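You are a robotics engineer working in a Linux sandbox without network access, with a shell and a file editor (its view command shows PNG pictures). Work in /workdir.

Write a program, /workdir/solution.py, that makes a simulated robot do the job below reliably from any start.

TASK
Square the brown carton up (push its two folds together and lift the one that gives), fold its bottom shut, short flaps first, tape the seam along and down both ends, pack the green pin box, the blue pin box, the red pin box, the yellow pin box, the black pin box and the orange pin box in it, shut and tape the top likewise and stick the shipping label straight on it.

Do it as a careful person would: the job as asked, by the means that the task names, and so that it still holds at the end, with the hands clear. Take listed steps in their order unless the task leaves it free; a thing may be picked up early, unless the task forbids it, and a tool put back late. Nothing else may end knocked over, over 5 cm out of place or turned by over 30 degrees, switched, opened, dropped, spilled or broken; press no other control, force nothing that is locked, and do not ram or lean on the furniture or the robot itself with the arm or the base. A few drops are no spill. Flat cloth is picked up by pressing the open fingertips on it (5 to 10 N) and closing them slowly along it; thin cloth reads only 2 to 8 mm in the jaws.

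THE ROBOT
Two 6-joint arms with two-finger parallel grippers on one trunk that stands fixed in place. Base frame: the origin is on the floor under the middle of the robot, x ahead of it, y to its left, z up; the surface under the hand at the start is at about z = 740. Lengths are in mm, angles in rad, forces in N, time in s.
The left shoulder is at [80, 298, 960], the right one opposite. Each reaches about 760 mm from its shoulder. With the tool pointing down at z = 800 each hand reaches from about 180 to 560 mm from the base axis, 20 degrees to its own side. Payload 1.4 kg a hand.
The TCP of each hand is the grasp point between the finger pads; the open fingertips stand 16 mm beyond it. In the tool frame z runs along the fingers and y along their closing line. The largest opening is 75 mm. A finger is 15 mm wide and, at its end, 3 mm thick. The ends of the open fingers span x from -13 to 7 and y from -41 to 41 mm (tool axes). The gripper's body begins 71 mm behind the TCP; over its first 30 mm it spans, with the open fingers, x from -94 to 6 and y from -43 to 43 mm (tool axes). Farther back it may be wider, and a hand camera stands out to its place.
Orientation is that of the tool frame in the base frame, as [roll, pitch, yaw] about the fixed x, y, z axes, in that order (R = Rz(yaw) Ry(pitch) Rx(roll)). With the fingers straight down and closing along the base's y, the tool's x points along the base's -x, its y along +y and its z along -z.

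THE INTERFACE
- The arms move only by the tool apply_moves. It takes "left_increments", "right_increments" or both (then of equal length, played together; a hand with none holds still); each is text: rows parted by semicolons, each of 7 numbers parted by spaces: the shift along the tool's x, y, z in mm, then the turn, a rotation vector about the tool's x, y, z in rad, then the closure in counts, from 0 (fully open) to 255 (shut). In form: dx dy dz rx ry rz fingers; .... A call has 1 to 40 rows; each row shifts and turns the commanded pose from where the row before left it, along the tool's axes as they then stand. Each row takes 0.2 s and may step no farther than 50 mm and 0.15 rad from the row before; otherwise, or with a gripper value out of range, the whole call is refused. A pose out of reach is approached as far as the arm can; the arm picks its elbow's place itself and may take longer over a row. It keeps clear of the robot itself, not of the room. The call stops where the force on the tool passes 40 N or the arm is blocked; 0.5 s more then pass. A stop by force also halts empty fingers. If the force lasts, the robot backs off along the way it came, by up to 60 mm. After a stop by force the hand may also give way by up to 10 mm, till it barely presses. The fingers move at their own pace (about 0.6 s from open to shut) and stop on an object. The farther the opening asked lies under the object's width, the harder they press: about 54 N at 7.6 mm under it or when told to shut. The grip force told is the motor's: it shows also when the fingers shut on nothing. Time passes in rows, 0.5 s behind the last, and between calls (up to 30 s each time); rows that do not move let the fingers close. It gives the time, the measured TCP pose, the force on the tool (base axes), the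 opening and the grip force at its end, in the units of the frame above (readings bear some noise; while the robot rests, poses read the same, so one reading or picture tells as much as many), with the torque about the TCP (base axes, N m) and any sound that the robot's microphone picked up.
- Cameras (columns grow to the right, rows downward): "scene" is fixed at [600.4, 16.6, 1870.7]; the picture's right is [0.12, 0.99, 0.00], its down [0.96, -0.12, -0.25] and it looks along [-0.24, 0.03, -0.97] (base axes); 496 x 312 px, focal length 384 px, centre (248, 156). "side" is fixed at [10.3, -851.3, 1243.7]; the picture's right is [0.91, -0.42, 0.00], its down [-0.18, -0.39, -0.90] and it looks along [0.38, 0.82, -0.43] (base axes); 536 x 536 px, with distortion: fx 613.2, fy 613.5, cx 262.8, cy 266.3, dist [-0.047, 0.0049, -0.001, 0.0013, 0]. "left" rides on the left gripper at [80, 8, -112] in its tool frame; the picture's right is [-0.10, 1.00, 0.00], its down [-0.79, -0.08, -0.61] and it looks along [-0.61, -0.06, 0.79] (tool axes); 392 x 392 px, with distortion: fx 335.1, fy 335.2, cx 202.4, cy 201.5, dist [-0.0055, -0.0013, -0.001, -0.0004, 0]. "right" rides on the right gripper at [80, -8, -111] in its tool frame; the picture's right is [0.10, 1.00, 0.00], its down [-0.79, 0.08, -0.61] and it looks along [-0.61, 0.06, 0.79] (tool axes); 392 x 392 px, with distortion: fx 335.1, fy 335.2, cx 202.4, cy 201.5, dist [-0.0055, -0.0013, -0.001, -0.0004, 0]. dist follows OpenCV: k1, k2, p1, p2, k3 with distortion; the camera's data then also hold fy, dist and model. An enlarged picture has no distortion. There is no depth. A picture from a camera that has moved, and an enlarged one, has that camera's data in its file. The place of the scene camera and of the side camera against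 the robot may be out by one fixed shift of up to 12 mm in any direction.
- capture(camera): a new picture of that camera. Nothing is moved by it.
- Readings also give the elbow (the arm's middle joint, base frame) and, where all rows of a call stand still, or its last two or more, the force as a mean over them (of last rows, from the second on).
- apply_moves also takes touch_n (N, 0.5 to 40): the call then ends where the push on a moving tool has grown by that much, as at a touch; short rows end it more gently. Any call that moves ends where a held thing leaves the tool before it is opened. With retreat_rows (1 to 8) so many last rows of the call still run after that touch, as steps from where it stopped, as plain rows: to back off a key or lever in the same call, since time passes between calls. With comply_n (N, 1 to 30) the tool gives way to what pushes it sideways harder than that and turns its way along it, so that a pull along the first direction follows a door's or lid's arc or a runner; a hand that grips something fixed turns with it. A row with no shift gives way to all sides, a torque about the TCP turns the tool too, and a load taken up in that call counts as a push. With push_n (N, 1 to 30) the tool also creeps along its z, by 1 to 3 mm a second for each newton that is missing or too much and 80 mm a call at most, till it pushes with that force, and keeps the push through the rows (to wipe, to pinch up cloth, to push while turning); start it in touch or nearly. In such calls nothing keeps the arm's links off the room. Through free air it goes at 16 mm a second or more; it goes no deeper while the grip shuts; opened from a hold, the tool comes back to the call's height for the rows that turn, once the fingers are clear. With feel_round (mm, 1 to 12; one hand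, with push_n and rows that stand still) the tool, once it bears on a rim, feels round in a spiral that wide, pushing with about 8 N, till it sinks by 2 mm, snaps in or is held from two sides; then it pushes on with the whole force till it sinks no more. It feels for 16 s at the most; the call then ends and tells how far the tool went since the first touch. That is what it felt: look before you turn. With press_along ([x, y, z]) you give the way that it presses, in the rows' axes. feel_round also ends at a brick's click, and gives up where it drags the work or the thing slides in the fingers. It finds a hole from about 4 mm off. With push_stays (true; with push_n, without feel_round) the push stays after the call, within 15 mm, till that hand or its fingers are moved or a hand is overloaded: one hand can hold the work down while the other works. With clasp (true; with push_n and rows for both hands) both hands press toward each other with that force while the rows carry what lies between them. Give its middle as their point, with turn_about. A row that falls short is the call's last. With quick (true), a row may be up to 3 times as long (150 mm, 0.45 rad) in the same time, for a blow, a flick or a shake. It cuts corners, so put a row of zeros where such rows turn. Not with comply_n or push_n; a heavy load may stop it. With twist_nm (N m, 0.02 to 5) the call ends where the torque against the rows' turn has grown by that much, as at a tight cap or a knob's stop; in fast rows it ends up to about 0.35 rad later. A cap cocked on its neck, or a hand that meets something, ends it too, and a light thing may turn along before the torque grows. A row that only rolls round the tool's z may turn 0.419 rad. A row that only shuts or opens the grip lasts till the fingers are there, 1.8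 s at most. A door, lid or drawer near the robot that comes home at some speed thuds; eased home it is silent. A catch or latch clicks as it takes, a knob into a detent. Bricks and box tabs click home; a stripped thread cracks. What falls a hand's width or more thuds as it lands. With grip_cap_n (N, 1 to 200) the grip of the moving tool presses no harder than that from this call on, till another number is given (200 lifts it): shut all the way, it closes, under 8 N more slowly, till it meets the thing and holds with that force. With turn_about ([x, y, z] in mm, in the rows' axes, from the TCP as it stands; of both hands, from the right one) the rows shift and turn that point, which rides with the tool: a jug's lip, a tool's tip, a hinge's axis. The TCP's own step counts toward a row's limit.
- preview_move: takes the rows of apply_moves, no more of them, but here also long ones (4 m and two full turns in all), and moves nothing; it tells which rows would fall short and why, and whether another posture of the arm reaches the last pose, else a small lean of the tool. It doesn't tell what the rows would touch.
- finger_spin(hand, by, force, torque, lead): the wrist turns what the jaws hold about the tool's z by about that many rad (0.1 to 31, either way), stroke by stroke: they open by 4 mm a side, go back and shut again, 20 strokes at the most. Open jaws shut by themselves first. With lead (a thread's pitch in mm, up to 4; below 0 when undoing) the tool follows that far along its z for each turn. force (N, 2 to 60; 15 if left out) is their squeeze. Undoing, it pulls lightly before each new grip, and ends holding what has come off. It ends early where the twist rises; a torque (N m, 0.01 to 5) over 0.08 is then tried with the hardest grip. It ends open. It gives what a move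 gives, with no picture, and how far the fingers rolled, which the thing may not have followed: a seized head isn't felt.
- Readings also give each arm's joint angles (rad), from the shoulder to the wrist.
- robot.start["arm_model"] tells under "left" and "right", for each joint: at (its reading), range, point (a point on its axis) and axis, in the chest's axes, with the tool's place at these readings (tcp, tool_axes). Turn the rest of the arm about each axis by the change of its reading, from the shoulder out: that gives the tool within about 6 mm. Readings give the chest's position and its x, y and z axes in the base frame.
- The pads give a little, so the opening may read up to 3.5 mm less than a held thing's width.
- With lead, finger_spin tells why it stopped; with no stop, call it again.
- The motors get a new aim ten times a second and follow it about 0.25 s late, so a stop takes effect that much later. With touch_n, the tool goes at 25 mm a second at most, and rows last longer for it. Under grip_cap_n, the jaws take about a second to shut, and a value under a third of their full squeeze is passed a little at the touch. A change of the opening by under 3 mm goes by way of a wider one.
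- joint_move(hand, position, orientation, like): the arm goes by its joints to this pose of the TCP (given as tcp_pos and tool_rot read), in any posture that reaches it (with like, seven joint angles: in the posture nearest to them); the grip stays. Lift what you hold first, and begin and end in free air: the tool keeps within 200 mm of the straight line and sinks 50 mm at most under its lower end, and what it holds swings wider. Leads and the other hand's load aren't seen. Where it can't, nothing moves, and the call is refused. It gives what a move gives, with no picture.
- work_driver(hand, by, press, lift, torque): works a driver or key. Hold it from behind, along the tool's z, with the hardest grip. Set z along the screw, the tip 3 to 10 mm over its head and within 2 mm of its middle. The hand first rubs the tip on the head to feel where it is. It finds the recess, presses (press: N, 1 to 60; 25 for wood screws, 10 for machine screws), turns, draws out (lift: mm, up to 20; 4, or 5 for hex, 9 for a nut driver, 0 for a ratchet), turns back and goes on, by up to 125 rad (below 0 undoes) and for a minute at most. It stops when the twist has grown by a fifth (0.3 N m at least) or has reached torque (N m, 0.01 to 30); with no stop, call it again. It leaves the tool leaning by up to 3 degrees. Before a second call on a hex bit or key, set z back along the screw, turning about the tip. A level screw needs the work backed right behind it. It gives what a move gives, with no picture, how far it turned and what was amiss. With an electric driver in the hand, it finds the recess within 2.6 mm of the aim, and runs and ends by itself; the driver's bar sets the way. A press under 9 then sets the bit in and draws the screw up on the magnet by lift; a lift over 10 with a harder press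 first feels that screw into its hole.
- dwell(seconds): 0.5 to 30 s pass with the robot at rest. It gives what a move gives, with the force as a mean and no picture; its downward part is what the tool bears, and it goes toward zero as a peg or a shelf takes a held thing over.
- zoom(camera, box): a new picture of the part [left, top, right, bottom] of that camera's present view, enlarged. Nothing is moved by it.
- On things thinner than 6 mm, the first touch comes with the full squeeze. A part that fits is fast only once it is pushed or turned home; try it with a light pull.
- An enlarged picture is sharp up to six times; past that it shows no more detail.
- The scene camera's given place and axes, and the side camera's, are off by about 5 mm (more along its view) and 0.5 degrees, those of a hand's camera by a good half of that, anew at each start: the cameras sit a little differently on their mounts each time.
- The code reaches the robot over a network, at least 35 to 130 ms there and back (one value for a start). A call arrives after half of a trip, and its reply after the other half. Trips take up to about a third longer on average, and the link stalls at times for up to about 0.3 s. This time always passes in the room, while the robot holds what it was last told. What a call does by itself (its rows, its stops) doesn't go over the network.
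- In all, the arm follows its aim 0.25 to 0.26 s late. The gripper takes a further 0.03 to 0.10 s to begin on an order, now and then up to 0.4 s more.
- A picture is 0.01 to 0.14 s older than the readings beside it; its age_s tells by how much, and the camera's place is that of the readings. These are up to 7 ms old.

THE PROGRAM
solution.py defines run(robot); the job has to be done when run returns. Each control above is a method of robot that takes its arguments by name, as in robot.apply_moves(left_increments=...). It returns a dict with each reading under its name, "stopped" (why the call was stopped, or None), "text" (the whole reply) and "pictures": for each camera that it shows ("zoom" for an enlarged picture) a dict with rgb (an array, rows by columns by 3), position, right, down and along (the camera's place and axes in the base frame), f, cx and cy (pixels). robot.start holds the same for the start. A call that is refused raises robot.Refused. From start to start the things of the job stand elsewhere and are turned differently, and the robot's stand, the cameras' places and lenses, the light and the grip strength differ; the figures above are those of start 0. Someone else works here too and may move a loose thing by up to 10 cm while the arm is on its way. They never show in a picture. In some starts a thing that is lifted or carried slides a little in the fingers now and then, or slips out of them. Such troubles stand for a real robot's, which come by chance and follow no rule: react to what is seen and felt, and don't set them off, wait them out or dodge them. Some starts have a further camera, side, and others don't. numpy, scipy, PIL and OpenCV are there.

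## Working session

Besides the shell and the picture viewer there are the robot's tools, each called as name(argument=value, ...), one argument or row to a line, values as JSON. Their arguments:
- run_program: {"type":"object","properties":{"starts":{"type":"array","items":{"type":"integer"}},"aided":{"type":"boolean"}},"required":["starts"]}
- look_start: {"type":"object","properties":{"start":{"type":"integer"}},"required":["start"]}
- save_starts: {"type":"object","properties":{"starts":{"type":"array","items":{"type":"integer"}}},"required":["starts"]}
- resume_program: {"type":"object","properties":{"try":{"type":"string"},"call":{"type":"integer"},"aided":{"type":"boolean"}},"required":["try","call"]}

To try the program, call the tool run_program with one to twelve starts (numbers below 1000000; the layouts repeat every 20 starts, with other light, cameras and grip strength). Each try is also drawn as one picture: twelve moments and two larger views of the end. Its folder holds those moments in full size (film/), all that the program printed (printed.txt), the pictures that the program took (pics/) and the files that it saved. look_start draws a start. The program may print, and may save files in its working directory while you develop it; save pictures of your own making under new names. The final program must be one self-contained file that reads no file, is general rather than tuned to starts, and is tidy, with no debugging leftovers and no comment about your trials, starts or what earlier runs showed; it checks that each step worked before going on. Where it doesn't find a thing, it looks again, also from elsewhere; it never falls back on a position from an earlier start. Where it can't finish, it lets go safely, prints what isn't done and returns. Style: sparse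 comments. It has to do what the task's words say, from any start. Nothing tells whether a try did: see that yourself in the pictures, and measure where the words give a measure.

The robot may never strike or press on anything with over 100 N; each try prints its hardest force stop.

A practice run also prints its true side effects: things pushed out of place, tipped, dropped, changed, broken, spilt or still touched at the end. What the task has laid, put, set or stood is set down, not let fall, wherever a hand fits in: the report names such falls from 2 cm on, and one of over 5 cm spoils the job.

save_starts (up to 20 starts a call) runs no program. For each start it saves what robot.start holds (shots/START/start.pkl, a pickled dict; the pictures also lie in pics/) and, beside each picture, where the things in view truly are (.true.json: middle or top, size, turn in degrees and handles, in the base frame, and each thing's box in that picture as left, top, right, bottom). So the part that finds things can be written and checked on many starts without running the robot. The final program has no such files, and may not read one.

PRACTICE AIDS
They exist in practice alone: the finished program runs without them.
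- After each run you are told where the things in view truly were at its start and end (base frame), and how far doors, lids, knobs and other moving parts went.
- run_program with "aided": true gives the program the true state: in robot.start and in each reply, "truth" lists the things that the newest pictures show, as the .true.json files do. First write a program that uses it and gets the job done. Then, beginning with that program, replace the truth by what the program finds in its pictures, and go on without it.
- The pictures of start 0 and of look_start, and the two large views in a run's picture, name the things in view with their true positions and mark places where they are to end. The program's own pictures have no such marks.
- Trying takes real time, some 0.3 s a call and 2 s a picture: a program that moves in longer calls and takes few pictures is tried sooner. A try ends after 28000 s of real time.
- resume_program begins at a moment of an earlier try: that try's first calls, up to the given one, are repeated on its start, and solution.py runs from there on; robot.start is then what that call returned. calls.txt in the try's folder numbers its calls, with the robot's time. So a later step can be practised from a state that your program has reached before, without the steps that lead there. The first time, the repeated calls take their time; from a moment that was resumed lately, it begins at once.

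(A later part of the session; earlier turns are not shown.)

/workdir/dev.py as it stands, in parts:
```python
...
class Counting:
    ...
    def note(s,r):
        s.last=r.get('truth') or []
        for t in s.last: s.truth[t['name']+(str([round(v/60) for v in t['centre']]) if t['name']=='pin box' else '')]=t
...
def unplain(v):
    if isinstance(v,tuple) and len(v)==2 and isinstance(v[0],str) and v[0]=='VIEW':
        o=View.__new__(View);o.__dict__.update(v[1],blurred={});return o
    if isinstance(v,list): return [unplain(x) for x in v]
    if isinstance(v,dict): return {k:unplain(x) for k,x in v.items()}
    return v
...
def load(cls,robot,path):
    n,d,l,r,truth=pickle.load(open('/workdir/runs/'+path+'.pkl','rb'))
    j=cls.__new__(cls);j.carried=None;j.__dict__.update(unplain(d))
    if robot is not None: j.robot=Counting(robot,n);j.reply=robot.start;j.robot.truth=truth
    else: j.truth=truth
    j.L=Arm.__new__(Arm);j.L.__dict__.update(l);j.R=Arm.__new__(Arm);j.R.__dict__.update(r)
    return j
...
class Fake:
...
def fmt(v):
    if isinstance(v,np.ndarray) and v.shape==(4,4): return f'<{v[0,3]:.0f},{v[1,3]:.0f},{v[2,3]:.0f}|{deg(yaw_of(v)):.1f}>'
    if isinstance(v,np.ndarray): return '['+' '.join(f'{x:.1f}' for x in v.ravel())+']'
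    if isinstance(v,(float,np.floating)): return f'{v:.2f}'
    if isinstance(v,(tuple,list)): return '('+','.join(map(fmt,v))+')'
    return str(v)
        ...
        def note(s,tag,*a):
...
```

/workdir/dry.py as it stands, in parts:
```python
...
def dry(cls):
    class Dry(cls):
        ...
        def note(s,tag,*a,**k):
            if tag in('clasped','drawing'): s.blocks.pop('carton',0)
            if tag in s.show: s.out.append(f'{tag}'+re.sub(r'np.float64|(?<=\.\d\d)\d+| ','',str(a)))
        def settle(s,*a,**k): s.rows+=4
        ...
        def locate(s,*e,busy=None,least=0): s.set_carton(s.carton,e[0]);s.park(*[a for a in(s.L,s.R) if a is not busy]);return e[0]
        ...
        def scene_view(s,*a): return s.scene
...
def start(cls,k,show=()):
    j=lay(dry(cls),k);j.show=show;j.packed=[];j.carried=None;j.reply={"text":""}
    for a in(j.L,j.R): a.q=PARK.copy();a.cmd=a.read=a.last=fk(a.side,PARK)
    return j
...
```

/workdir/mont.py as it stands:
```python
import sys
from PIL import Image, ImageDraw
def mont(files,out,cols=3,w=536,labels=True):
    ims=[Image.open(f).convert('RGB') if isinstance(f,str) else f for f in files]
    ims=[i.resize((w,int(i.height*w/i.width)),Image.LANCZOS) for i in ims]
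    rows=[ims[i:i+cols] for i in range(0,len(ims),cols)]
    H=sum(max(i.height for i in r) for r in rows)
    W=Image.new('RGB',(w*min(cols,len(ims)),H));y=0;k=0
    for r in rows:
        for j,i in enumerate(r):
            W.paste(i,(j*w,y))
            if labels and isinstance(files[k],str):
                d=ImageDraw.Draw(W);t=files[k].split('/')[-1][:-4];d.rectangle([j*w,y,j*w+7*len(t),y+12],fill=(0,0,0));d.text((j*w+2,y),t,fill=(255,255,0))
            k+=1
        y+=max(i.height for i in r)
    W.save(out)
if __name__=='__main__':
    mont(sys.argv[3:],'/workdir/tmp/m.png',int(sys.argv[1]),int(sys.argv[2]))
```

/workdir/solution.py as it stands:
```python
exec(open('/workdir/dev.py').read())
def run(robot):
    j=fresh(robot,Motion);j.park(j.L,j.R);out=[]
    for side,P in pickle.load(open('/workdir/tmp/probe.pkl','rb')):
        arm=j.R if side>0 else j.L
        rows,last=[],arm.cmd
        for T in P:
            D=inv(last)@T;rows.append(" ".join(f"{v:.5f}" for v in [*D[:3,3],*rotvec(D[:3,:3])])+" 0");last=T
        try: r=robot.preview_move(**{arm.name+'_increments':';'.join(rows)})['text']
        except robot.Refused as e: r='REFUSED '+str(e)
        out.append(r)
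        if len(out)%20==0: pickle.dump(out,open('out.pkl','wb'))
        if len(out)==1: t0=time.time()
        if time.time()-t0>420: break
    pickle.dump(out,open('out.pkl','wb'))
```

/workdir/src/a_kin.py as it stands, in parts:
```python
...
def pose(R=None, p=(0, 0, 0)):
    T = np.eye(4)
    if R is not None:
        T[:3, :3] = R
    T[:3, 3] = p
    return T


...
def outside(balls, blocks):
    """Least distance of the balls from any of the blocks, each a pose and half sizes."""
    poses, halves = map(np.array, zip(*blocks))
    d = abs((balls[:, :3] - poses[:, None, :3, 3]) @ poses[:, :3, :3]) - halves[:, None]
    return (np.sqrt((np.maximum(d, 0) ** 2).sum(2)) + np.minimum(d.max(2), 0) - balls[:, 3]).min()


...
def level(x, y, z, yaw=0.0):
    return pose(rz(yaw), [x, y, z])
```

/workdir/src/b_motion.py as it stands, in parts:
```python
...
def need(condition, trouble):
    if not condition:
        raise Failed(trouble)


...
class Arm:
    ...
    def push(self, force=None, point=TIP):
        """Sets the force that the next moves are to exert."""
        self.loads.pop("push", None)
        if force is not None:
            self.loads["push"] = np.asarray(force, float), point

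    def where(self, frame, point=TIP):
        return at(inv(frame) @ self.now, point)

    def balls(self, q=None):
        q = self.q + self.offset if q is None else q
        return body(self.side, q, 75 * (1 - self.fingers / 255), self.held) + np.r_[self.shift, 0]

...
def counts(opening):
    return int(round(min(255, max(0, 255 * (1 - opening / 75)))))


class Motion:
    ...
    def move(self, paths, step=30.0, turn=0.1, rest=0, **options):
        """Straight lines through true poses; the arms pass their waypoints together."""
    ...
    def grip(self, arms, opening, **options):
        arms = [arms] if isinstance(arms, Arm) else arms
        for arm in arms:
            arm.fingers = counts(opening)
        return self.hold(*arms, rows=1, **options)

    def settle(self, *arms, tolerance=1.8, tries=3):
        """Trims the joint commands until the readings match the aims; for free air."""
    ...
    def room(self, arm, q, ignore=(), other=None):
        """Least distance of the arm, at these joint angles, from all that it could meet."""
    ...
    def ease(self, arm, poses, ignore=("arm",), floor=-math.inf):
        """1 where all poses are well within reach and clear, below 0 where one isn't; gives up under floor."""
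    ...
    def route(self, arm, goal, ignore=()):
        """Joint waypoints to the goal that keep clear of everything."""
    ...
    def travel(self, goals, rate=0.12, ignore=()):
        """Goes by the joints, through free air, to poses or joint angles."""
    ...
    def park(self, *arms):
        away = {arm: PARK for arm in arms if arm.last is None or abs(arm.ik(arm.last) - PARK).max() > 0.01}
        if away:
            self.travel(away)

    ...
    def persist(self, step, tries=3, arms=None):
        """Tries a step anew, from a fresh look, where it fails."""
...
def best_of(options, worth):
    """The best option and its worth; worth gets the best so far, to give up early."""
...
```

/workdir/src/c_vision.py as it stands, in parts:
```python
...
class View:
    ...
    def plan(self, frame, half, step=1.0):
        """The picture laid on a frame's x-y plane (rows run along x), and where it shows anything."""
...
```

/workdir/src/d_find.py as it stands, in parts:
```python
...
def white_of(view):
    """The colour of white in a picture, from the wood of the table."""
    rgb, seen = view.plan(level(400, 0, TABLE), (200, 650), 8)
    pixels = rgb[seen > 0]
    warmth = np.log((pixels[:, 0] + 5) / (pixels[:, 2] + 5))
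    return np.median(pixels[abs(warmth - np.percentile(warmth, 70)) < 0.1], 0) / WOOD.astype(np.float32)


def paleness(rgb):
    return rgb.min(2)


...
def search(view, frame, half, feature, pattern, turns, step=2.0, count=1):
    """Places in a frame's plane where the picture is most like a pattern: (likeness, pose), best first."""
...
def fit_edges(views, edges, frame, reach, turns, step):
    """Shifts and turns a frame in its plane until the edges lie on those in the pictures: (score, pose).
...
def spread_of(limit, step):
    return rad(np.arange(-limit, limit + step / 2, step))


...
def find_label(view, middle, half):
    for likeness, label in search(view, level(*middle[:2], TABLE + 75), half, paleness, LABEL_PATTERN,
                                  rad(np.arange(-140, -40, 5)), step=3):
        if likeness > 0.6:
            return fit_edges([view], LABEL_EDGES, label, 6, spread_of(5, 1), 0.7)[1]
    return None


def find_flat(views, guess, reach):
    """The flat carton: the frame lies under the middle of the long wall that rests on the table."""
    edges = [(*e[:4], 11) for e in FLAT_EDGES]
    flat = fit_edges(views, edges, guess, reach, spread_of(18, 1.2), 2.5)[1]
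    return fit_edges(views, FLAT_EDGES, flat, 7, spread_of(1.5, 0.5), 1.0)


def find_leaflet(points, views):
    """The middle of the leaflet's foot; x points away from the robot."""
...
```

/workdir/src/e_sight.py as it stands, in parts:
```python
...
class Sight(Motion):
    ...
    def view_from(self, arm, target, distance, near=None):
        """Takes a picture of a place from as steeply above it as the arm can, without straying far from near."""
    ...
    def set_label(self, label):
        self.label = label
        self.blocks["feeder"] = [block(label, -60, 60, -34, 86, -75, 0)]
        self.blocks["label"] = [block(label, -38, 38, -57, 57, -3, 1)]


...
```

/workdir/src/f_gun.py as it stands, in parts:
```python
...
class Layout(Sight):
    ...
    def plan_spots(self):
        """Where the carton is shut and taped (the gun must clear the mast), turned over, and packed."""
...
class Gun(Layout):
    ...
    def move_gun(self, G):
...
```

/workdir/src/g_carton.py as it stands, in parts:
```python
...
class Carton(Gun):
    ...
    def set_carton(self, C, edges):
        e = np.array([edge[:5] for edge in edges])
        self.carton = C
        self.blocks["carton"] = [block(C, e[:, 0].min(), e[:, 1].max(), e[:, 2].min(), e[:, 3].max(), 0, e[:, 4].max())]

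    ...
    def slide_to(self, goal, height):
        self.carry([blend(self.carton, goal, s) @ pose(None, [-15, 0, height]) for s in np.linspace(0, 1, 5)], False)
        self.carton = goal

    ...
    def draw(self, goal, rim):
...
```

View /workdir/tmp/a.png

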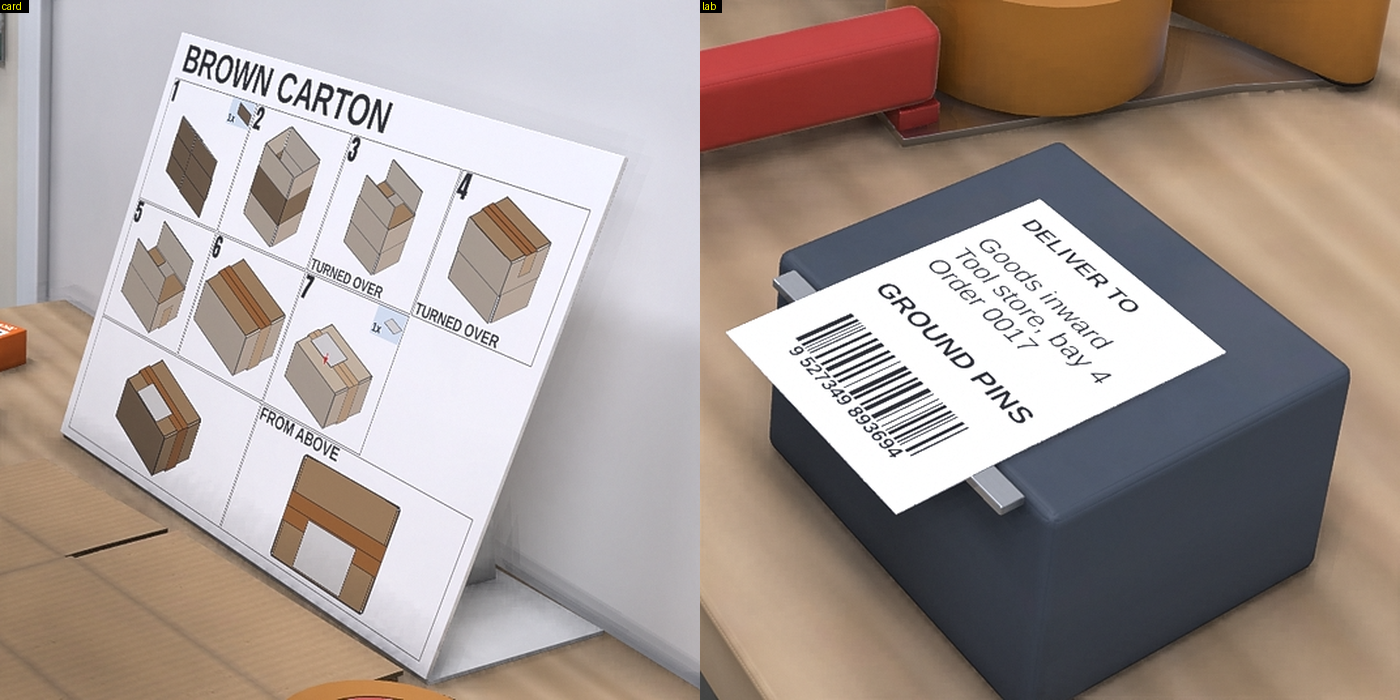

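View /workdir/tmp/m.png

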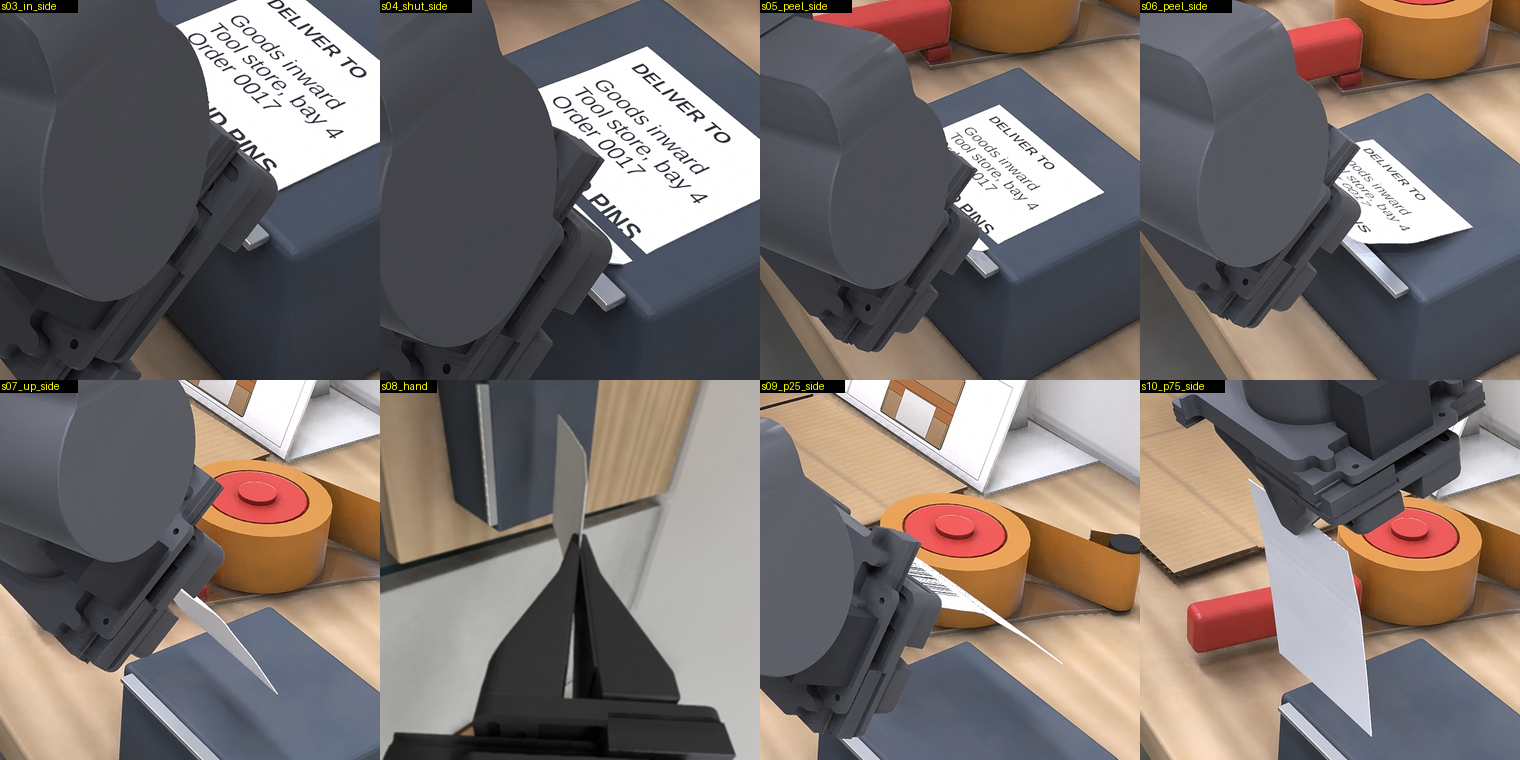

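```bash
cd /workdir; cat > t_q.py <<'E'
exec(open('dry.py').read())
def lh(frame,y,z,pitch,way,swing):
    R=rx(-rad(pitch))@rz(rad(swing))
    return frame@tip([0.4*swing,y,z],R@Y,way*R@X)
for k in (9,2,16,7,6):
    j=start(Labelling,k);j.plan_spots();R=j.R;R.fingers=counts(30);del j.blocks['gun'];j.blocks.pop('carton');print(k,fmt(j.label))
    for way in(-1,1):
      for pitch in (45,52,60,67):
        row=[]
        for sw in (-30,-15,0,15,30,45,60):
            e=lh(j.label,-43,-4,pitch,way,sw)
            P=[e@pose(None,-b*Z) for b in (35,0)]+[lh(j.label,y,z,pitch,way,sw) for y,z in ((-38,6),(-46,20),(-52,55),(-45,115))]
            row.append(j.ease(R,P,('arm','label','feeder')))
        if k==9 or pitch==45: print(way,pitch,np.round(row,2).tolist())
j=start(Labelling,9);j.plan_spots();R=j.R;R.fingers=255;del j.blocks['gun']
for yaw in (0,-15,-30):
  j.set_carton(j.middle_spot@level(0,0,0,rad(yaw)),UPRIGHT_SHUT);top=j.carton@pose(None,[-34,0,102])
  for way in (-1,1):
    for pitch in (28,38,48):
      print(yaw,way,pitch,[round(j.ease(R,[lh(top,y,z,pitch,way,sw) for y,z in ((-18,75),(-40,9),(-90,12))],('arm','carton')),2) for sw in (-30,-15,0,15,30,45,60)])
E
python3 t_q.py | sed 's/np.float64//g'
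```

```text
9 <242,-426,815|-80.1>
-1 45 [-2.49, -1.7, -0.7, 0.28, 0.16, -0.57, -1.27]
-1 52 [-2.36, -1.44, -0.65, 0.28, 0.24, -0.49, -1.19]
-1 60 [-2.18, -1.34, -0.45, 0.28, 0.28, -0.43, -1.13]
-1 67 [-2.22, -1.3, -0.36, 0.28, 0.28, -0.41, -1.1]
1 45 [-4.75, -3.6, -3.2, -2.43, -1.95, -1.61, -1.44]
1 52 [-3.74, -3.58, -3.61, -3.03, -2.49, -2.11, -1.82]
1 60 [-2.57, -2.38, -3.41, -3.57, -3.09, -2.67, -2.34]
1 67 [-2.6, -2.22, -2.68, -3.42, -3.6, -3.15, -2.79]
2 <402,-497,815|-111.0>
-1 45 [0.74, 0.66, 1.0, 1.0, 1.0, 1.0, -0.24]
1 45 [1.0, 0.85, 0.66, 0.54, -0.71, -2.45, -3.5]
16 <511,-459,815|-119.0>
-1 45 [-0.22, 0.7, 1.0, 1.0, 1.0, 1.0, 1.0]
1 45 [1.0, 1.0, 1.0, 1.0, 1.0, 0.84, -0.67]
7 <295,-572,815|-77.0>
-1 45 [-0.08, 1.0, 1.0, 0.12, -1.48, -2.89, -3.38]
1 45 [-1.92, -3.08, -3.59, -2.73, -2.09, -2.26, -3.79]
6 <305,-610,815|-69.5>
-1 45 [1.0, 1.0, 0.73, -1.2, -2.41, -3.69, -5.07]
1 45 [-2.71, -3.52, -2.96, -2.24, -1.94, -3.34, -3.78]
0 -1 28 [(0.02), (0.92), 1.0, 1.0, (0.33), (-1.36), (-3.38)]
0 -1 38 [(0.25), 1.0, 1.0, 1.0, (0.58), (-1.1), (-3.16)]
0 -1 48 [(0.54), 1.0, 1.0, 1.0, (0.54), (-1.0), (-3.01)]
0 1 28 [(-3.97), (-1.22), (-3.26), (-3.55), (-2.29), (-1.19), (-2.14)]
0 1 38 [(-0.89), (-1.34), (-2.85), (-3.13), (-3.09), (-2.02), (-2.08)]
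0 1 48 [(-0.89), (-1.31), (-2.48), (-3.58), (-3.49), (-2.75), (-2.07)]
-15 -1 28 [(-0.79), (-0.06), (0.92), 1.0, 1.0, (0.12), (-1.82)]
-15 -1 38 [(-0.33), (0.31), 1.0, 1.0, 1.0, (0.26), (-1.58)]
-15 -1 48 [(0.17), (0.74), 1.0, 1.0, 1.0, (0.2), (-1.48)]
-15 1 28 [(-2.39), (-1.89), (-1.02), (-2.59), (-3.33), (-2.25), (-1.32)]
-15 1 38 [(-2.3), (-1.47), (-0.71), (-2.19), (-3.36), (-3.1), (-1.83)]
-15 1 48 [(-1.85), (-0.99), (-0.51), (-1.82), (-3.16), (-3.53), (-2.59)]
-30 -1 28 [(-0.84), (-0.71), (-0.14), (0.74), 1.0, 1.0, (-0.35)]
-30 -1 38 [(-0.79), (-0.16), (0.31), 1.0, 1.0, 1.0, (-0.16)]
-30 -1 48 [(-0.29), (0.42), (0.82), 1.0, 1.0, 1.0, (-0.15)]
-30 1 28 [(-2.73), (-2.09), (-1.54), (-1.12), (-1.79), (-3.13), (-1.91)]
-30 1 38 [(-2.3), (-1.62), (-0.9), (-0.2), (-1.51), (-3.59), (-2.8)]
-30 1 48 [(-2.0), (-0.99), (-0.12), (0.24), (-1.2), (-2.92), (-3.55)]
```

```bash
cd /workdir; cat > src/j_label.py <<'E'


LABEL_ACROSS, LAYING_PITCH = -34.0, 28
LABEL_BALLS = np.array([[x, 0, z, 22] for x in (-20, 20) for z in (45, 90)], float)


def label_hand(frame, y, z, pitch, swing):
    """The fingers one above the other, pitched down along the label's length and swung within its plane."""
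    R = rx(-rad(pitch)) @ rz(rad(swing))
    return frame @ tip([0.7 * swing, y, z], R @ Y, -R @ X)


def peeling(label, pitch, swing):
    at_end = label_hand(label, -43, -4, pitch, swing)
    return [at_end @ pose(None, -back * Z) for back in (40, 22, 0)] + [
        label_hand(label, y, z, pitch, swing) for y, z in ((-38, 6), (-46, 20), (-52, 55), (-45, 115))]


class Labelling(Packing):
    def look_for_label(self):
        middle = self.label[:3, 3]
        self.park(self.R)
        label = find_label([self.scene_view(middle, 220)], middle, (160, 160))
        for distance in (260, 360):
            if label is None:
                label = find_label([self.view_from(self.R, middle, distance)], middle, (160, 160))
        need(label is not None, "the label was not found")
        self.set_label(label)

    def label_pinch(self):
        """The pitch and swing with which the right hand best gets at the label, and how easily."""
        def worth(option, floor):
            cost = (option[0] - 45) / 50 + abs(option[1]) / 60
            return min(0.7, self.ease(self.R, peeling(self.label, *option), ("arm", "label", "feeder"), floor + cost)) - cost

        self.R.fingers = counts(30)
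        return best_of(itertools.product((45, 52, 60), (0, 8, -8, 15, -15, 22)), worth)

    def take_label(self):
        """Pinches the end that juts out of the feeder and peels the label off."""
        R = self.R
        self.look_for_label()
        (pitch, swing), ease = self.label_pinch()
        self.note("clasp", pitch, swing, ease)
        poses = peeling(self.label, pitch, swing)
        self.travel({R: poses[0]})
        self.move({R: poses[1]})
        self.settle(R)
        self.move({R: poses[2]}, step=8)
        self.settle(R, tolerance=1.2)
        self.note("at end", R.where(self.label), R.force)
        self.move({R: poses[3]}, step=4)
        self.grip(R, 0)
        self.note("pinched", R.where(self.label), R.force, R.gap)
        self.move({R: poses[4:]}, step=7)
        R.held = LABEL_BALLS
        del self.blocks["label"]
        return swing

    def lay_label(self, top, swing):
        """Lays the free end on first; the left fingers hold it down while the right ones let go."""
        L, R = self.L, self.R

        def left(v, z):
            return top @ tip([0, v, z], vec(0.15, -0.7, -1), Y)

        def right(*places):
            return [label_hand(top, y, z, LAYING_PITCH, swing) for y, z in places]

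        L.fingers = counts(44)
        self.travel({R: right((-20, 110))[0]})
        self.move({R: right((-18, 80))})
        self.settle(R)
        self.note("over", self.scene_view(top[:3, 3] + 50 * Z, 160))
        self.move({R: right((-18, 58), (-28, 36), (-36, 18), (-40, 9))}, step=5, rest=2)
        R.held = None
        self.note("lying", R.where(top), R.force)
        self.travel({L: left(35, 50)})
        self.move({L: left(35, 3)}, step=10)
        L.push(-6 * Z)
        self.move({L: left(35, 0)}, rest=1)
        self.move({L: left(5, 0)}, step=5, rest=1)
        self.note("pressed", L.where(top))
        self.grip(R, 10)
        self.move({R: right((-62, 10), (-90, 12), (-130, 60))}, step=6)
        self.note("freed")
        self.move({L: left(-52, 0)}, step=5, rest=1)
        L.push()
        self.move({L: left(-52, 40)})
        self.note("wiped")

    def ready_label(self):
        self.persist(lambda _: (self.locate(UPRIGHT_SHUT), self.slide_to(self.middle_spot, 65)))
        self.locate(UPRIGHT_SHUT)

    def stick_label(self):
        self.lay_label(self.carton @ pose(None, [LABEL_ACROSS, 0, HINGE_UPRIGHT + 3]), self.take_label())
        self.locate(UPRIGHT_SHUT)

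    def return_gun(self):
        self.move_gun(self.gun_home)
E
cat > t_q.py <<'E'
exec(open('dev.py').read())
for k in (0,9,1,3,4,5,6,10,12,15,17,18):
    V,P,T=pickle.load(open(f'tmp/cal{k}.pkl','rb'));V=unplain(V);c=vec(*T['shipping label']['centre']);row=[]
    for v in V[3:4]+[v for v in V if v.side==1]:
        for lik,lab in search(v,level(400,-520,815),(230,220),paleness,LABEL_PATTERN,rad(np.arange(-140,-40,5)),step=3,count=2):
            if lik>.45:
                s,l=fit_edges([v],LABEL_EDGES,lab,6,spread_of(5,1),.7);row.append(f"{'SH'[v.side]}{lik:.2f}/{s:.2f}/{np.linalg.norm(l[:3,3]-c):.0f}")
    print(k,*row)
E
python3 t_q.py
```

```text
0 S0.92/0.57/3 S0.75/0.11/187 H0.56/-0.09/284 H0.52/0.00/117
9 S0.95/0.60/5 S0.57/0.08/297 H0.51/0.00/81 H0.49/0.00/144
1 S0.93/0.55/7 S0.70/0.00/287 H0.57/-0.11/202 H0.49/0.07/236
3 S0.92/0.52/4 S0.54/0.10/187 H0.50/0.07/164 H0.48/0.16/186
4 S0.93/0.54/9 S0.66/0.02/132 H0.51/0.04/214 H0.51/0.02/180
5 S0.89/0.59/9 S0.66/0.10/175 H0.51/0.02/159 H0.46/0.00/52
6 S0.95/0.58/4 S0.65/0.03/386 H0.53/0.11/220 H0.51/0.11/248
10 S0.94/0.53/7 S0.57/0.36/30 H0.53/0.05/255 H0.51/-0.12/394
12 S0.92/0.62/6 S0.62/0.10/211 H0.54/0.09/136 H0.45/0.05/165
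15 S0.94/0.60/1 S0.74/0.06/385 H0.51/0.00/261 H0.50/-0.13/375
17 S0.94/0.62/6 S0.74/0.04/197
18 S0.93/0.50/8 S0.57/0.25/27 H0.62/-0.10/266 H0.48/0.02/195
```

```bash
cd /workdir; cat > t_q.py <<'E'
exec(open('dev.py').read())
ims=[]
for k in (0,9,1,3,4,5,6,10,12,15,17,18):
    V,P,T=pickle.load(open(f'tmp/cal{k}.pkl','rb'));V=unplain(V);t=T['carton leaflet']
    F=find_leaflet(P,V[1:2]);true=level(*t['centre'][:2],740,rad(t['yaw']+90))@pose(None,-68*X)
    s,C=find_flat([V[2]],level(*at(F,[-190,40,0])[:2],740),130)
    rgb,seen=V[1].plan(F,(30,190),1.0);p=paleness(rgb/white_of(V[1]));prof=np.median(p,1);d=prof[4:]-prof[:-4]
    d2=np.array([prof[i:i+6].mean()-prof[i-6:i].mean() for i in range(6,56)])
    print(k,'est-true',(inv(true)@F)[:2,3],'edge',d2.argmax()+6-30.5,'-> %.1f'%((inv(true)@F)[0,3]+d2.argmax()+6-30.5),d2.max().round(2),'flat err',C[:2,3]-T['brown carton']['centre'][:2])
    ims.append(Image.fromarray(np.clip(rgb[::-1],0,255).astype(np.uint8)))
from mont import mont
mont(ims,'tmp/m.png',3,450)
E
python3 t_q.py
```

```text
0 est-true [-5.4 -1.1] edge 3.5 -> -1.9 0.29 flat err [-0.9 -2.5]
9 est-true [-6.3  5.1] edge 3.5 -> -2.8 0.29 flat err [-3.3  5.4]
1 est-true [-8.1  2.8] edge 2.5 -> -5.6 0.29 flat err [-4.2  3.8]
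3 est-true [-7.8  3.6] edge 2.5 -> -5.3 0.31 flat err [-4.4  3.3]
4 est-true [-8.4  6.1] edge 5.5 -> -2.9 0.27 flat err [-6.8  9.3]
5 est-true [-8.6  6.5] edge 4.5 -> -4.1 0.32 flat err [-4.6  8.4]
6 est-true [-6.6  0.5] edge 4.5 -> -2.1 0.26 flat err [-1.1  4.5]
10 est-true [-6.  -1.5] edge 2.5 -> -3.5 0.26 flat err [-3.5 -3.8]
12 est-true [-4.4 -4.8] edge 4.5 -> 0.1 0.34 flat err [-3.7 -1.4]
15 est-true [-4.5 -5. ] edge 4.5 -> -0.0 0.32 flat err [-0.3 -0.3]Traceback (most recent call last):
  File "/workdir/t_q.py", line 4, in <module>
    V,P,T=pickle.load(open(f'tmp/cal{k}.pkl','rb'));V=unplain(V);t=T['carton leaflet']
                                                                   ~^^^^^^^^^^^^^^^^^^
KeyError: 'carton leaflet'
```

View /workdir/tmp/m.png

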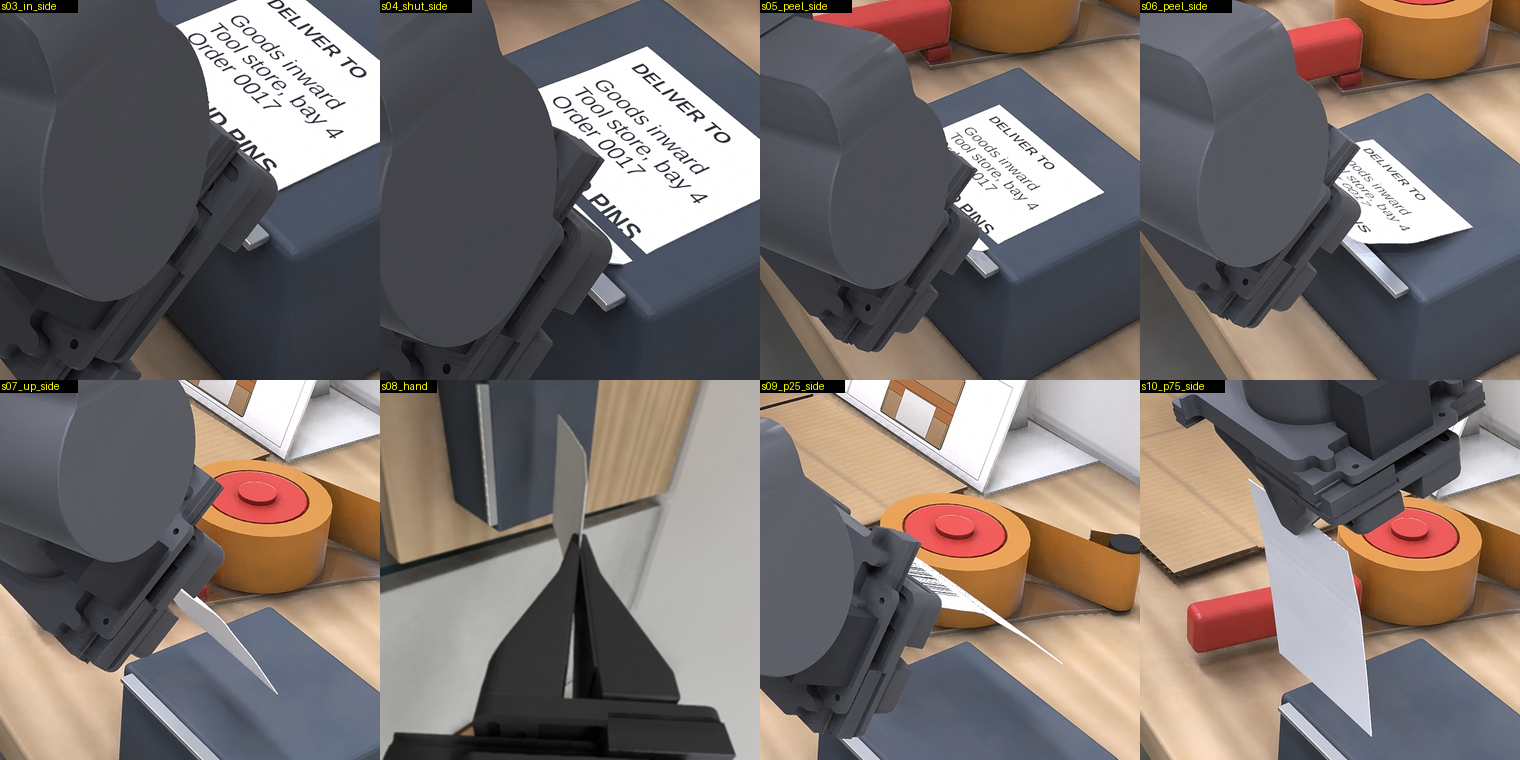

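```bash
cd /workdir; cat > t_q.py <<'E'
exec(open('dev.py').read())
for k in (0,1,2,4,7,9,10,12,15,17):
    j=load(Labelling,None,f'050_start{k}/ck_calibrate');t=j.truth.get('carton leaflet');c=j.truth.get('brown carton')
    print(k,fmt(j.leaflet),t and (t['centre'][0]-68,t['centre'][1],t['yaw']+90),'flat err',j.carton[:2,3]-c['centre'][:2])
E
python3 t_q.py; grep -v "^CHECK" runs/050_start2/log.txt | sed -n 18,60p | cut -c1-210
```

```text
0 <588,40,740|2.7> (594.0, 44.0, 2.0) flat err [-1.9  3.4]
1 <582,5,740|-0.7> (591.0, 1.0, -1.0) flat err [-6.   6.4]
2 <482,-13,740|-2.2> (488.0, -18.0, -2.0) flat err [-1.9  3.8]
4 <470,-65,740|-2.8> (479.0, -75.0, -3.0) flat err [-7.3  8.6]
7 <547,-92,740|0.5> (556.0, -91.0, 1.0) flat err [-4.8  4.3]
9 <472,78,740|2.9> (478.0, 78.0, 3.0) flat err [-3.9  5.5]
10 <486,-100,740|-0.6> (493.0, -98.0, -1.0) flat err [-3.8 -2.8]
12 <541,82,740|-1.5> (545.0, 85.0, -2.0) flat err [-3.2 -2.1]
15 <492,-120,740|-0.3> (496.0, -116.0, -1.0) flat err [-0.  -4.1]
17 <652,-32,740|0.2> None flat err [-0.3 -3.9]
186s #105 locate 0 (0.35) <336,69,740|0.2> from <332,47,740|0.5> C[337, 55, 742] yaw-90 tilt0 gun[194, -500, 769] yaw-15 tilt0 leftW=84
186s #105 clasp (35,50,0) 0.84 
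186s #105 clasp (45,60,0) 0.33 
196s #110 clasped [-1.2 111.8 1.6] [4.9 -114.2 8.9] 
207s #118 carried [-14.5 100.8 -4.9] [-17.4 -98.3 7.0] C[270, -46, 869] yaw-113 tilt90 backW=61 leftW=119 rightW=119
215s #122 locate 0 (0.36) <348,-42,740|-10.5> from <330,-40,740|0.0> C[271, -28, 869] yaw-106 tilt90 gun[194, -500, 769] yaw-15 tilt0 rightW=96
222s #126 shorts 40 
224s #127 shorts 80 
   STOP 129 stopped in row 1 (right hand): the held thing left the tool; the comma [0.2, 1.3, 1.1] [0.6, -0.4, 0.9]
   STOP 130 stopped in row 2 (right hand): the held thing left the tool; the comma [-0.7, 0.9, 0.0] [0.8, 0.2, 2.6]
229s #130 creased 8.40 12.20 
237s #136 locate 0 (0.40) <351,-45,740|-13.1> from <348,-42,740|-10.5> C[269, -31, 869] yaw-105 tilt90 gun[194, -500, 769] yaw-15 tilt0 rbf=95
237s #136 clasp (-81.50,0,50) 1.00 
246s #140 drawing 2.50 
260s #147 locate 0 (0.00) <347,-210,740|45.0> from <343,-159,740|34.5> C[345, -7, 942] yaw-92 tilt128 gun[194, -500, 769] yaw-15 tilt0
260s #148 locate 0 (0.10) <280,-246,740|-0.0> from <343,-159,740|34.5> C[345, -7, 942] yaw-92 tilt128 gun[194, -500, 769] yaw-15 tilt0
268s #150 locate 0 (0.05) <350,-93,740|63.5> from <343,-159,740|34.5> C[345, -7, 942] yaw-92 tilt128 lbf=95 rbf=94
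274s #152 locate 0 (0.06) <295,-269,740|1.1> from <343,-159,740|34.5> C[345, -7, 942] yaw-92 tilt128 lbf=95 rbf=94
274s #154 failed the carton was not found as it should stand C[345, -7, 942] yaw-92 tilt128 lbf=95 rbf=94 box[252, 231, 755]t0 box[357, 432, 755]t0 box[356, 272, 755]t0 box[234, 397, 755]t0 box[459, 279, 755]t0
288s #159 locate 0 (0.00) <348,-209,740|43.2> from <343,-159,740|34.5> C[345, -7, 942] yaw-92 tilt128 gun[194, -500, 769] yaw-15 tilt0
288s #160 locate 0 (0.10) <280,-244,740|-0.0> from <343,-159,740|34.5> C[345, -7, 942] yaw-92 tilt128 gun[194, -500, 769] yaw-15 tilt0
296s #162 locate 0 (0.04) <347,-85,740|68.7> from <343,-159,740|34.5> C[345, -7, 942] yaw-92 tilt128 lbf=95 rbf=94
301s #164 locate 0 (0.07) <293,-267,740|0.8> from <343,-159,740|34.5> C[345, -7, 942] yaw-92 tilt128 lbf=95 rbf=94
301s #166 failed the carton was not found as it should stand C[345, -7, 942] yaw-92 tilt128 lbf=95 rbf=94 box[252, 231, 755]t0 box[357, 432, 755]t0 box[356, 272, 755]t0 box[234, 397, 755]t0 box[459, 279, 755]t0
315s #171 locate 0 (0.00) <348,-210,740|44.5> from <343,-159,740|34.5> C[345, -7, 942] yaw-92 tilt128 gun[194, -500, 769] yaw-15 tilt0
315s #172 locate 0 (0.10) <280,-244,740|-0.0> from <343,-159,740|34.5> C[345, -7, 942] yaw-92 tilt128 gun[194, -500, 769] yaw-15 tilt0
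323s #174 locate 0 (0.04) <349,-90,740|66.0> from <343,-159,740|34.5> C[345, -7, 942] yaw-92 tilt128 lbf=95 rbf=94
329s #176 locate 0 (0.07) <330,-290,740|66.2> from <343,-159,740|34.5> C[345, -7, 942] yaw-92 tilt128 lbf=95 rbf=94
329s #178 failed the carton was not found as it should stand C[345, -7, 942] yaw-92 tilt128 lbf=95 rbf=94 box[252, 231, 755]t0 box[357, 432, 755]t0 box[356, 272, 755]t0 box[234, 397, 755]t0 box[459, 279, 755]t0
329s #180 failed the carton was not found as it should stand C[345, -7, 942] yaw-92 tilt128 lbf=95 rbf=94 box[252, 231, 755]t0 box[357, 432, 755]t0 box[356, 272, 755]t0 box[234, 397, 755]t0 box[459, 279, 755]t0
344s #185 locate 0 (0.01) <348,-209,740|43.2> from <343,-159,740|34.5> C[345, -7, 942] yaw-92 tilt128 gun[194, -500, 769] yaw-15 tilt0
344s #186 locate 0 (0.10) <280,-243,740|-0.0> from <343,-159,740|34.5> C[345, -7, 942] yaw-92 tilt128 gun[194, -500, 769] yaw-15 tilt0
351s #188 locate 0 (0.05) <347,-89,740|69.5> from <343,-159,740|34.5> C[345, -7, 942] yaw-92 tilt128 lbf=95 rbf=94
357s #190 locate 0 (0.07) <329,-289,740|66.4> from <343,-159,740|34.5> C[345, -7, 942] yaw-92 tilt128 lbf=95 rbf=94
357s #192 failed the carton was not found as it should stand C[345, -7, 942] yaw-92 tilt128 lbf=95 rbf=94 box[252, 231, 755]t0 box[357, 432, 755]t0 box[356, 272, 755]t0 box[234, 397, 755]t0 box[459, 279, 755]t0
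371s #197 locate 0 (0.01) <348,-209,740|43.1> from <343,-159,740|34.5> C[345, -7, 942] yaw-92 tilt128 gun[194, -500, 769] yaw-15 tilt0
371s #198 locate 0 (0.10) <280,-246,740|-0.0> from <343,-159,740|34.5> C[345, -7, 942] yaw-92 tilt128 gun[194, -500, 769] yaw-15 tilt0
379s #200 locate 0 (0.04) <347,-88,740|69.6> from <343,-159,740|34.5> C[345, -7, 942] yaw-92 tilt128 lbf=95 rbf=94
385s #202 locate 0 (0.08) <330,-288,740|66.6> from <343,-159,740|34.5> C[345, -7, 942] yaw-92 tilt128 lbf=95 rbf=94
385s #204 failed the carton was not found as it should stand C[345, -7, 942] yaw-92 tilt128 lbf=95 rbf=94 box[252, 231, 755]t0 box[357, 432, 755]t0 box[356, 272, 755]t0 box[234, 397, 755]t0 box[459, 279, 755]t0
399s #209 locate 0 (0.01) <348,-209,740|44.3> from <343,-159,740|34.5> C[345, -7, 942] yaw-92 tilt128 gun[194, -500, 769] yaw-15 tilt0
399s #210 locate 0 (0.10) <280,-244,740|-0.0> from <343,-159,740|34.5> C[345, -7, 942] yaw-92 tilt128 gun[194, -500, 769] yaw-15 tilt0
406s #212 locate 0 (0.04) <346,-89,740|69.8> from <343,-159,740|34.5> C[345, -7, 942] yaw-92 tilt128 lbf=95 rbf=94
```

```bash
cd /workdir/runs/050_start2; ls | head -30; sed -n 137,148p calls.txt | cut -c1-250; grep -h "clasp (-\?81" ../050_*/log.txt ../04[89]_*/log.txt | awk '{print $4}' | sort | uniq -c
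```

```text
calls.txt
ck_calibrate.pkl
ck_clear_work_spot.pkl
ck_crease_shorts.pkl
ck_park_gun.pkl
ck_square.pkl
ck_stand_inverted.pkl
film
film.png
log.txt
pics
printed.txt
s01_locate.png
s02_locate.png
s03_locate.png
s04_locate.png
s05_failed_side.png
s06_failed.png
s07_locate.png
s08_locate.png
s09_locate.png
s100_failed.png
s101_failed_side.png
s102_failed.png
s10_locate.png
s11_failed_side.png
s12_failed.png
s13_locate.png
s14_locate.png
s15_locate.png
137 243.2 s apply_moves
138 244.0 s apply_moves
139 245.2 s apply_moves
140 246.3 s apply_moves
141 250.7 s apply_moves
142 251.5 s apply_moves
143 252.3 s apply_moves
144 253.2 s apply_moves
145 254.2 s apply_moves
146 260.2 s apply_moves
147 260.3 s zoom
148 260.6 s zoom
      1 (-81.50,0,50)
     12 (81.50,0,35)
      3 (81.50,0,50)
```

```bash
cd /workdir; cat > t_q.py <<'E'
exec(open('dry.py').read())
D=dry(Labelling)
j=load(D,None,'050_start2/ck_crease_shorts');j.show=('clasp',);j.out=[];j.least={};j.rows=0;j.reply={'text':''}
j.carton=level(351,-45,740,rad(-13.1));j.set_carton(j.carton,CREASED);j.park(j.L,j.R)
j.draw(j.work_spot,256);print(j.out,fmt(j.L.aim),j.L.ik(j.L.aim).round(2).tolist())
j.set_carton(j.carton,CREASED)
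r=j.route(j.L,PARK);print([q.round(2).tolist() for q in r])
for a,b in zip(r,r[1:]):
  for q in np.linspace(a,b,10):
    B=j.L.balls(q);c=[outside(x[None],j.blocks['carton']) for x in B];print(at(inv(j.carton)@j.L.fk(q),TIP),int(np.argmin(c)),round(min(c)),round(j.room(j.L,q)))
E
python3 t_q.py
```

```text
Traceback (most recent call last):
  File "/workdir/src/b_motion.py", line 281, in resume
    self.took(self.robot.joint_move(hand=arm.name, position=list(T[:3, 3]),
              ^^^^^^^^^^
AttributeError: 'Dry' object has no attribute 'robot'. Did you mean: 'room'?

During handling of the above exception, another exception occurred:

Traceback (most recent call last):
  File "/workdir/t_q.py", line 4, in <module>
    j.carton=level(351,-45,740,rad(-13.1));j.set_carton(j.carton,CREASED);j.park(j.L,j.R)
                                                                          ~~~~~~^^^^^^^^^
  File "/workdir/src/b_motion.py", line 290, in park
    self.travel(away)
    ~~~~~~~~~~~^^^^^^
  File "/workdir/src/b_motion.py", line 264, in travel
    self.resume(arm)
    ~~~~~~~~~~~^^^^^
  File "/workdir/src/b_motion.py", line 284, in resume
    except self.robot.Refused:
           ^^^^^^^^^^
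AttributeError: 'Dry' object has no attribute 'robot'. Did you mean: 'room'?
```

```bash
cd /workdir; sed -i 's/^j.carton=level(351/j.L.lost=j.R.lost=False;j.carton=level(351/' t_q.py; python3 t_q.py
```

```text
['clasp((-81.5,0,50),1.0)'] <269,-195,1026|124.5> [1.22, 0.46, 1.3, 0.53, 1.76, 0.16]
[[1.22, 0.46, 1.3, 0.53, 1.76, 0.16], [-0.9, -0.45, 1.85, 1.1, 1.57, 0.0]]
[-81.5   0.  276. ] 24 19 19
[ 45.1  19.3 292.3] 22 36 36
[156.5  67.5 306.1] 22 71 71
[246.4 138.3 317.5] 22 154 111
[310.7 224.1 326.4] 23 236 120
[347.9 316.8 332.6] 23 314 151
[358.8 408.4 336.3] 21 370 137
[346.3 492.2 337.4] 0 386 118
[315.  562.7 335.9] 1 390 100
[270.8 616.3 331.9] 2 387 82
```

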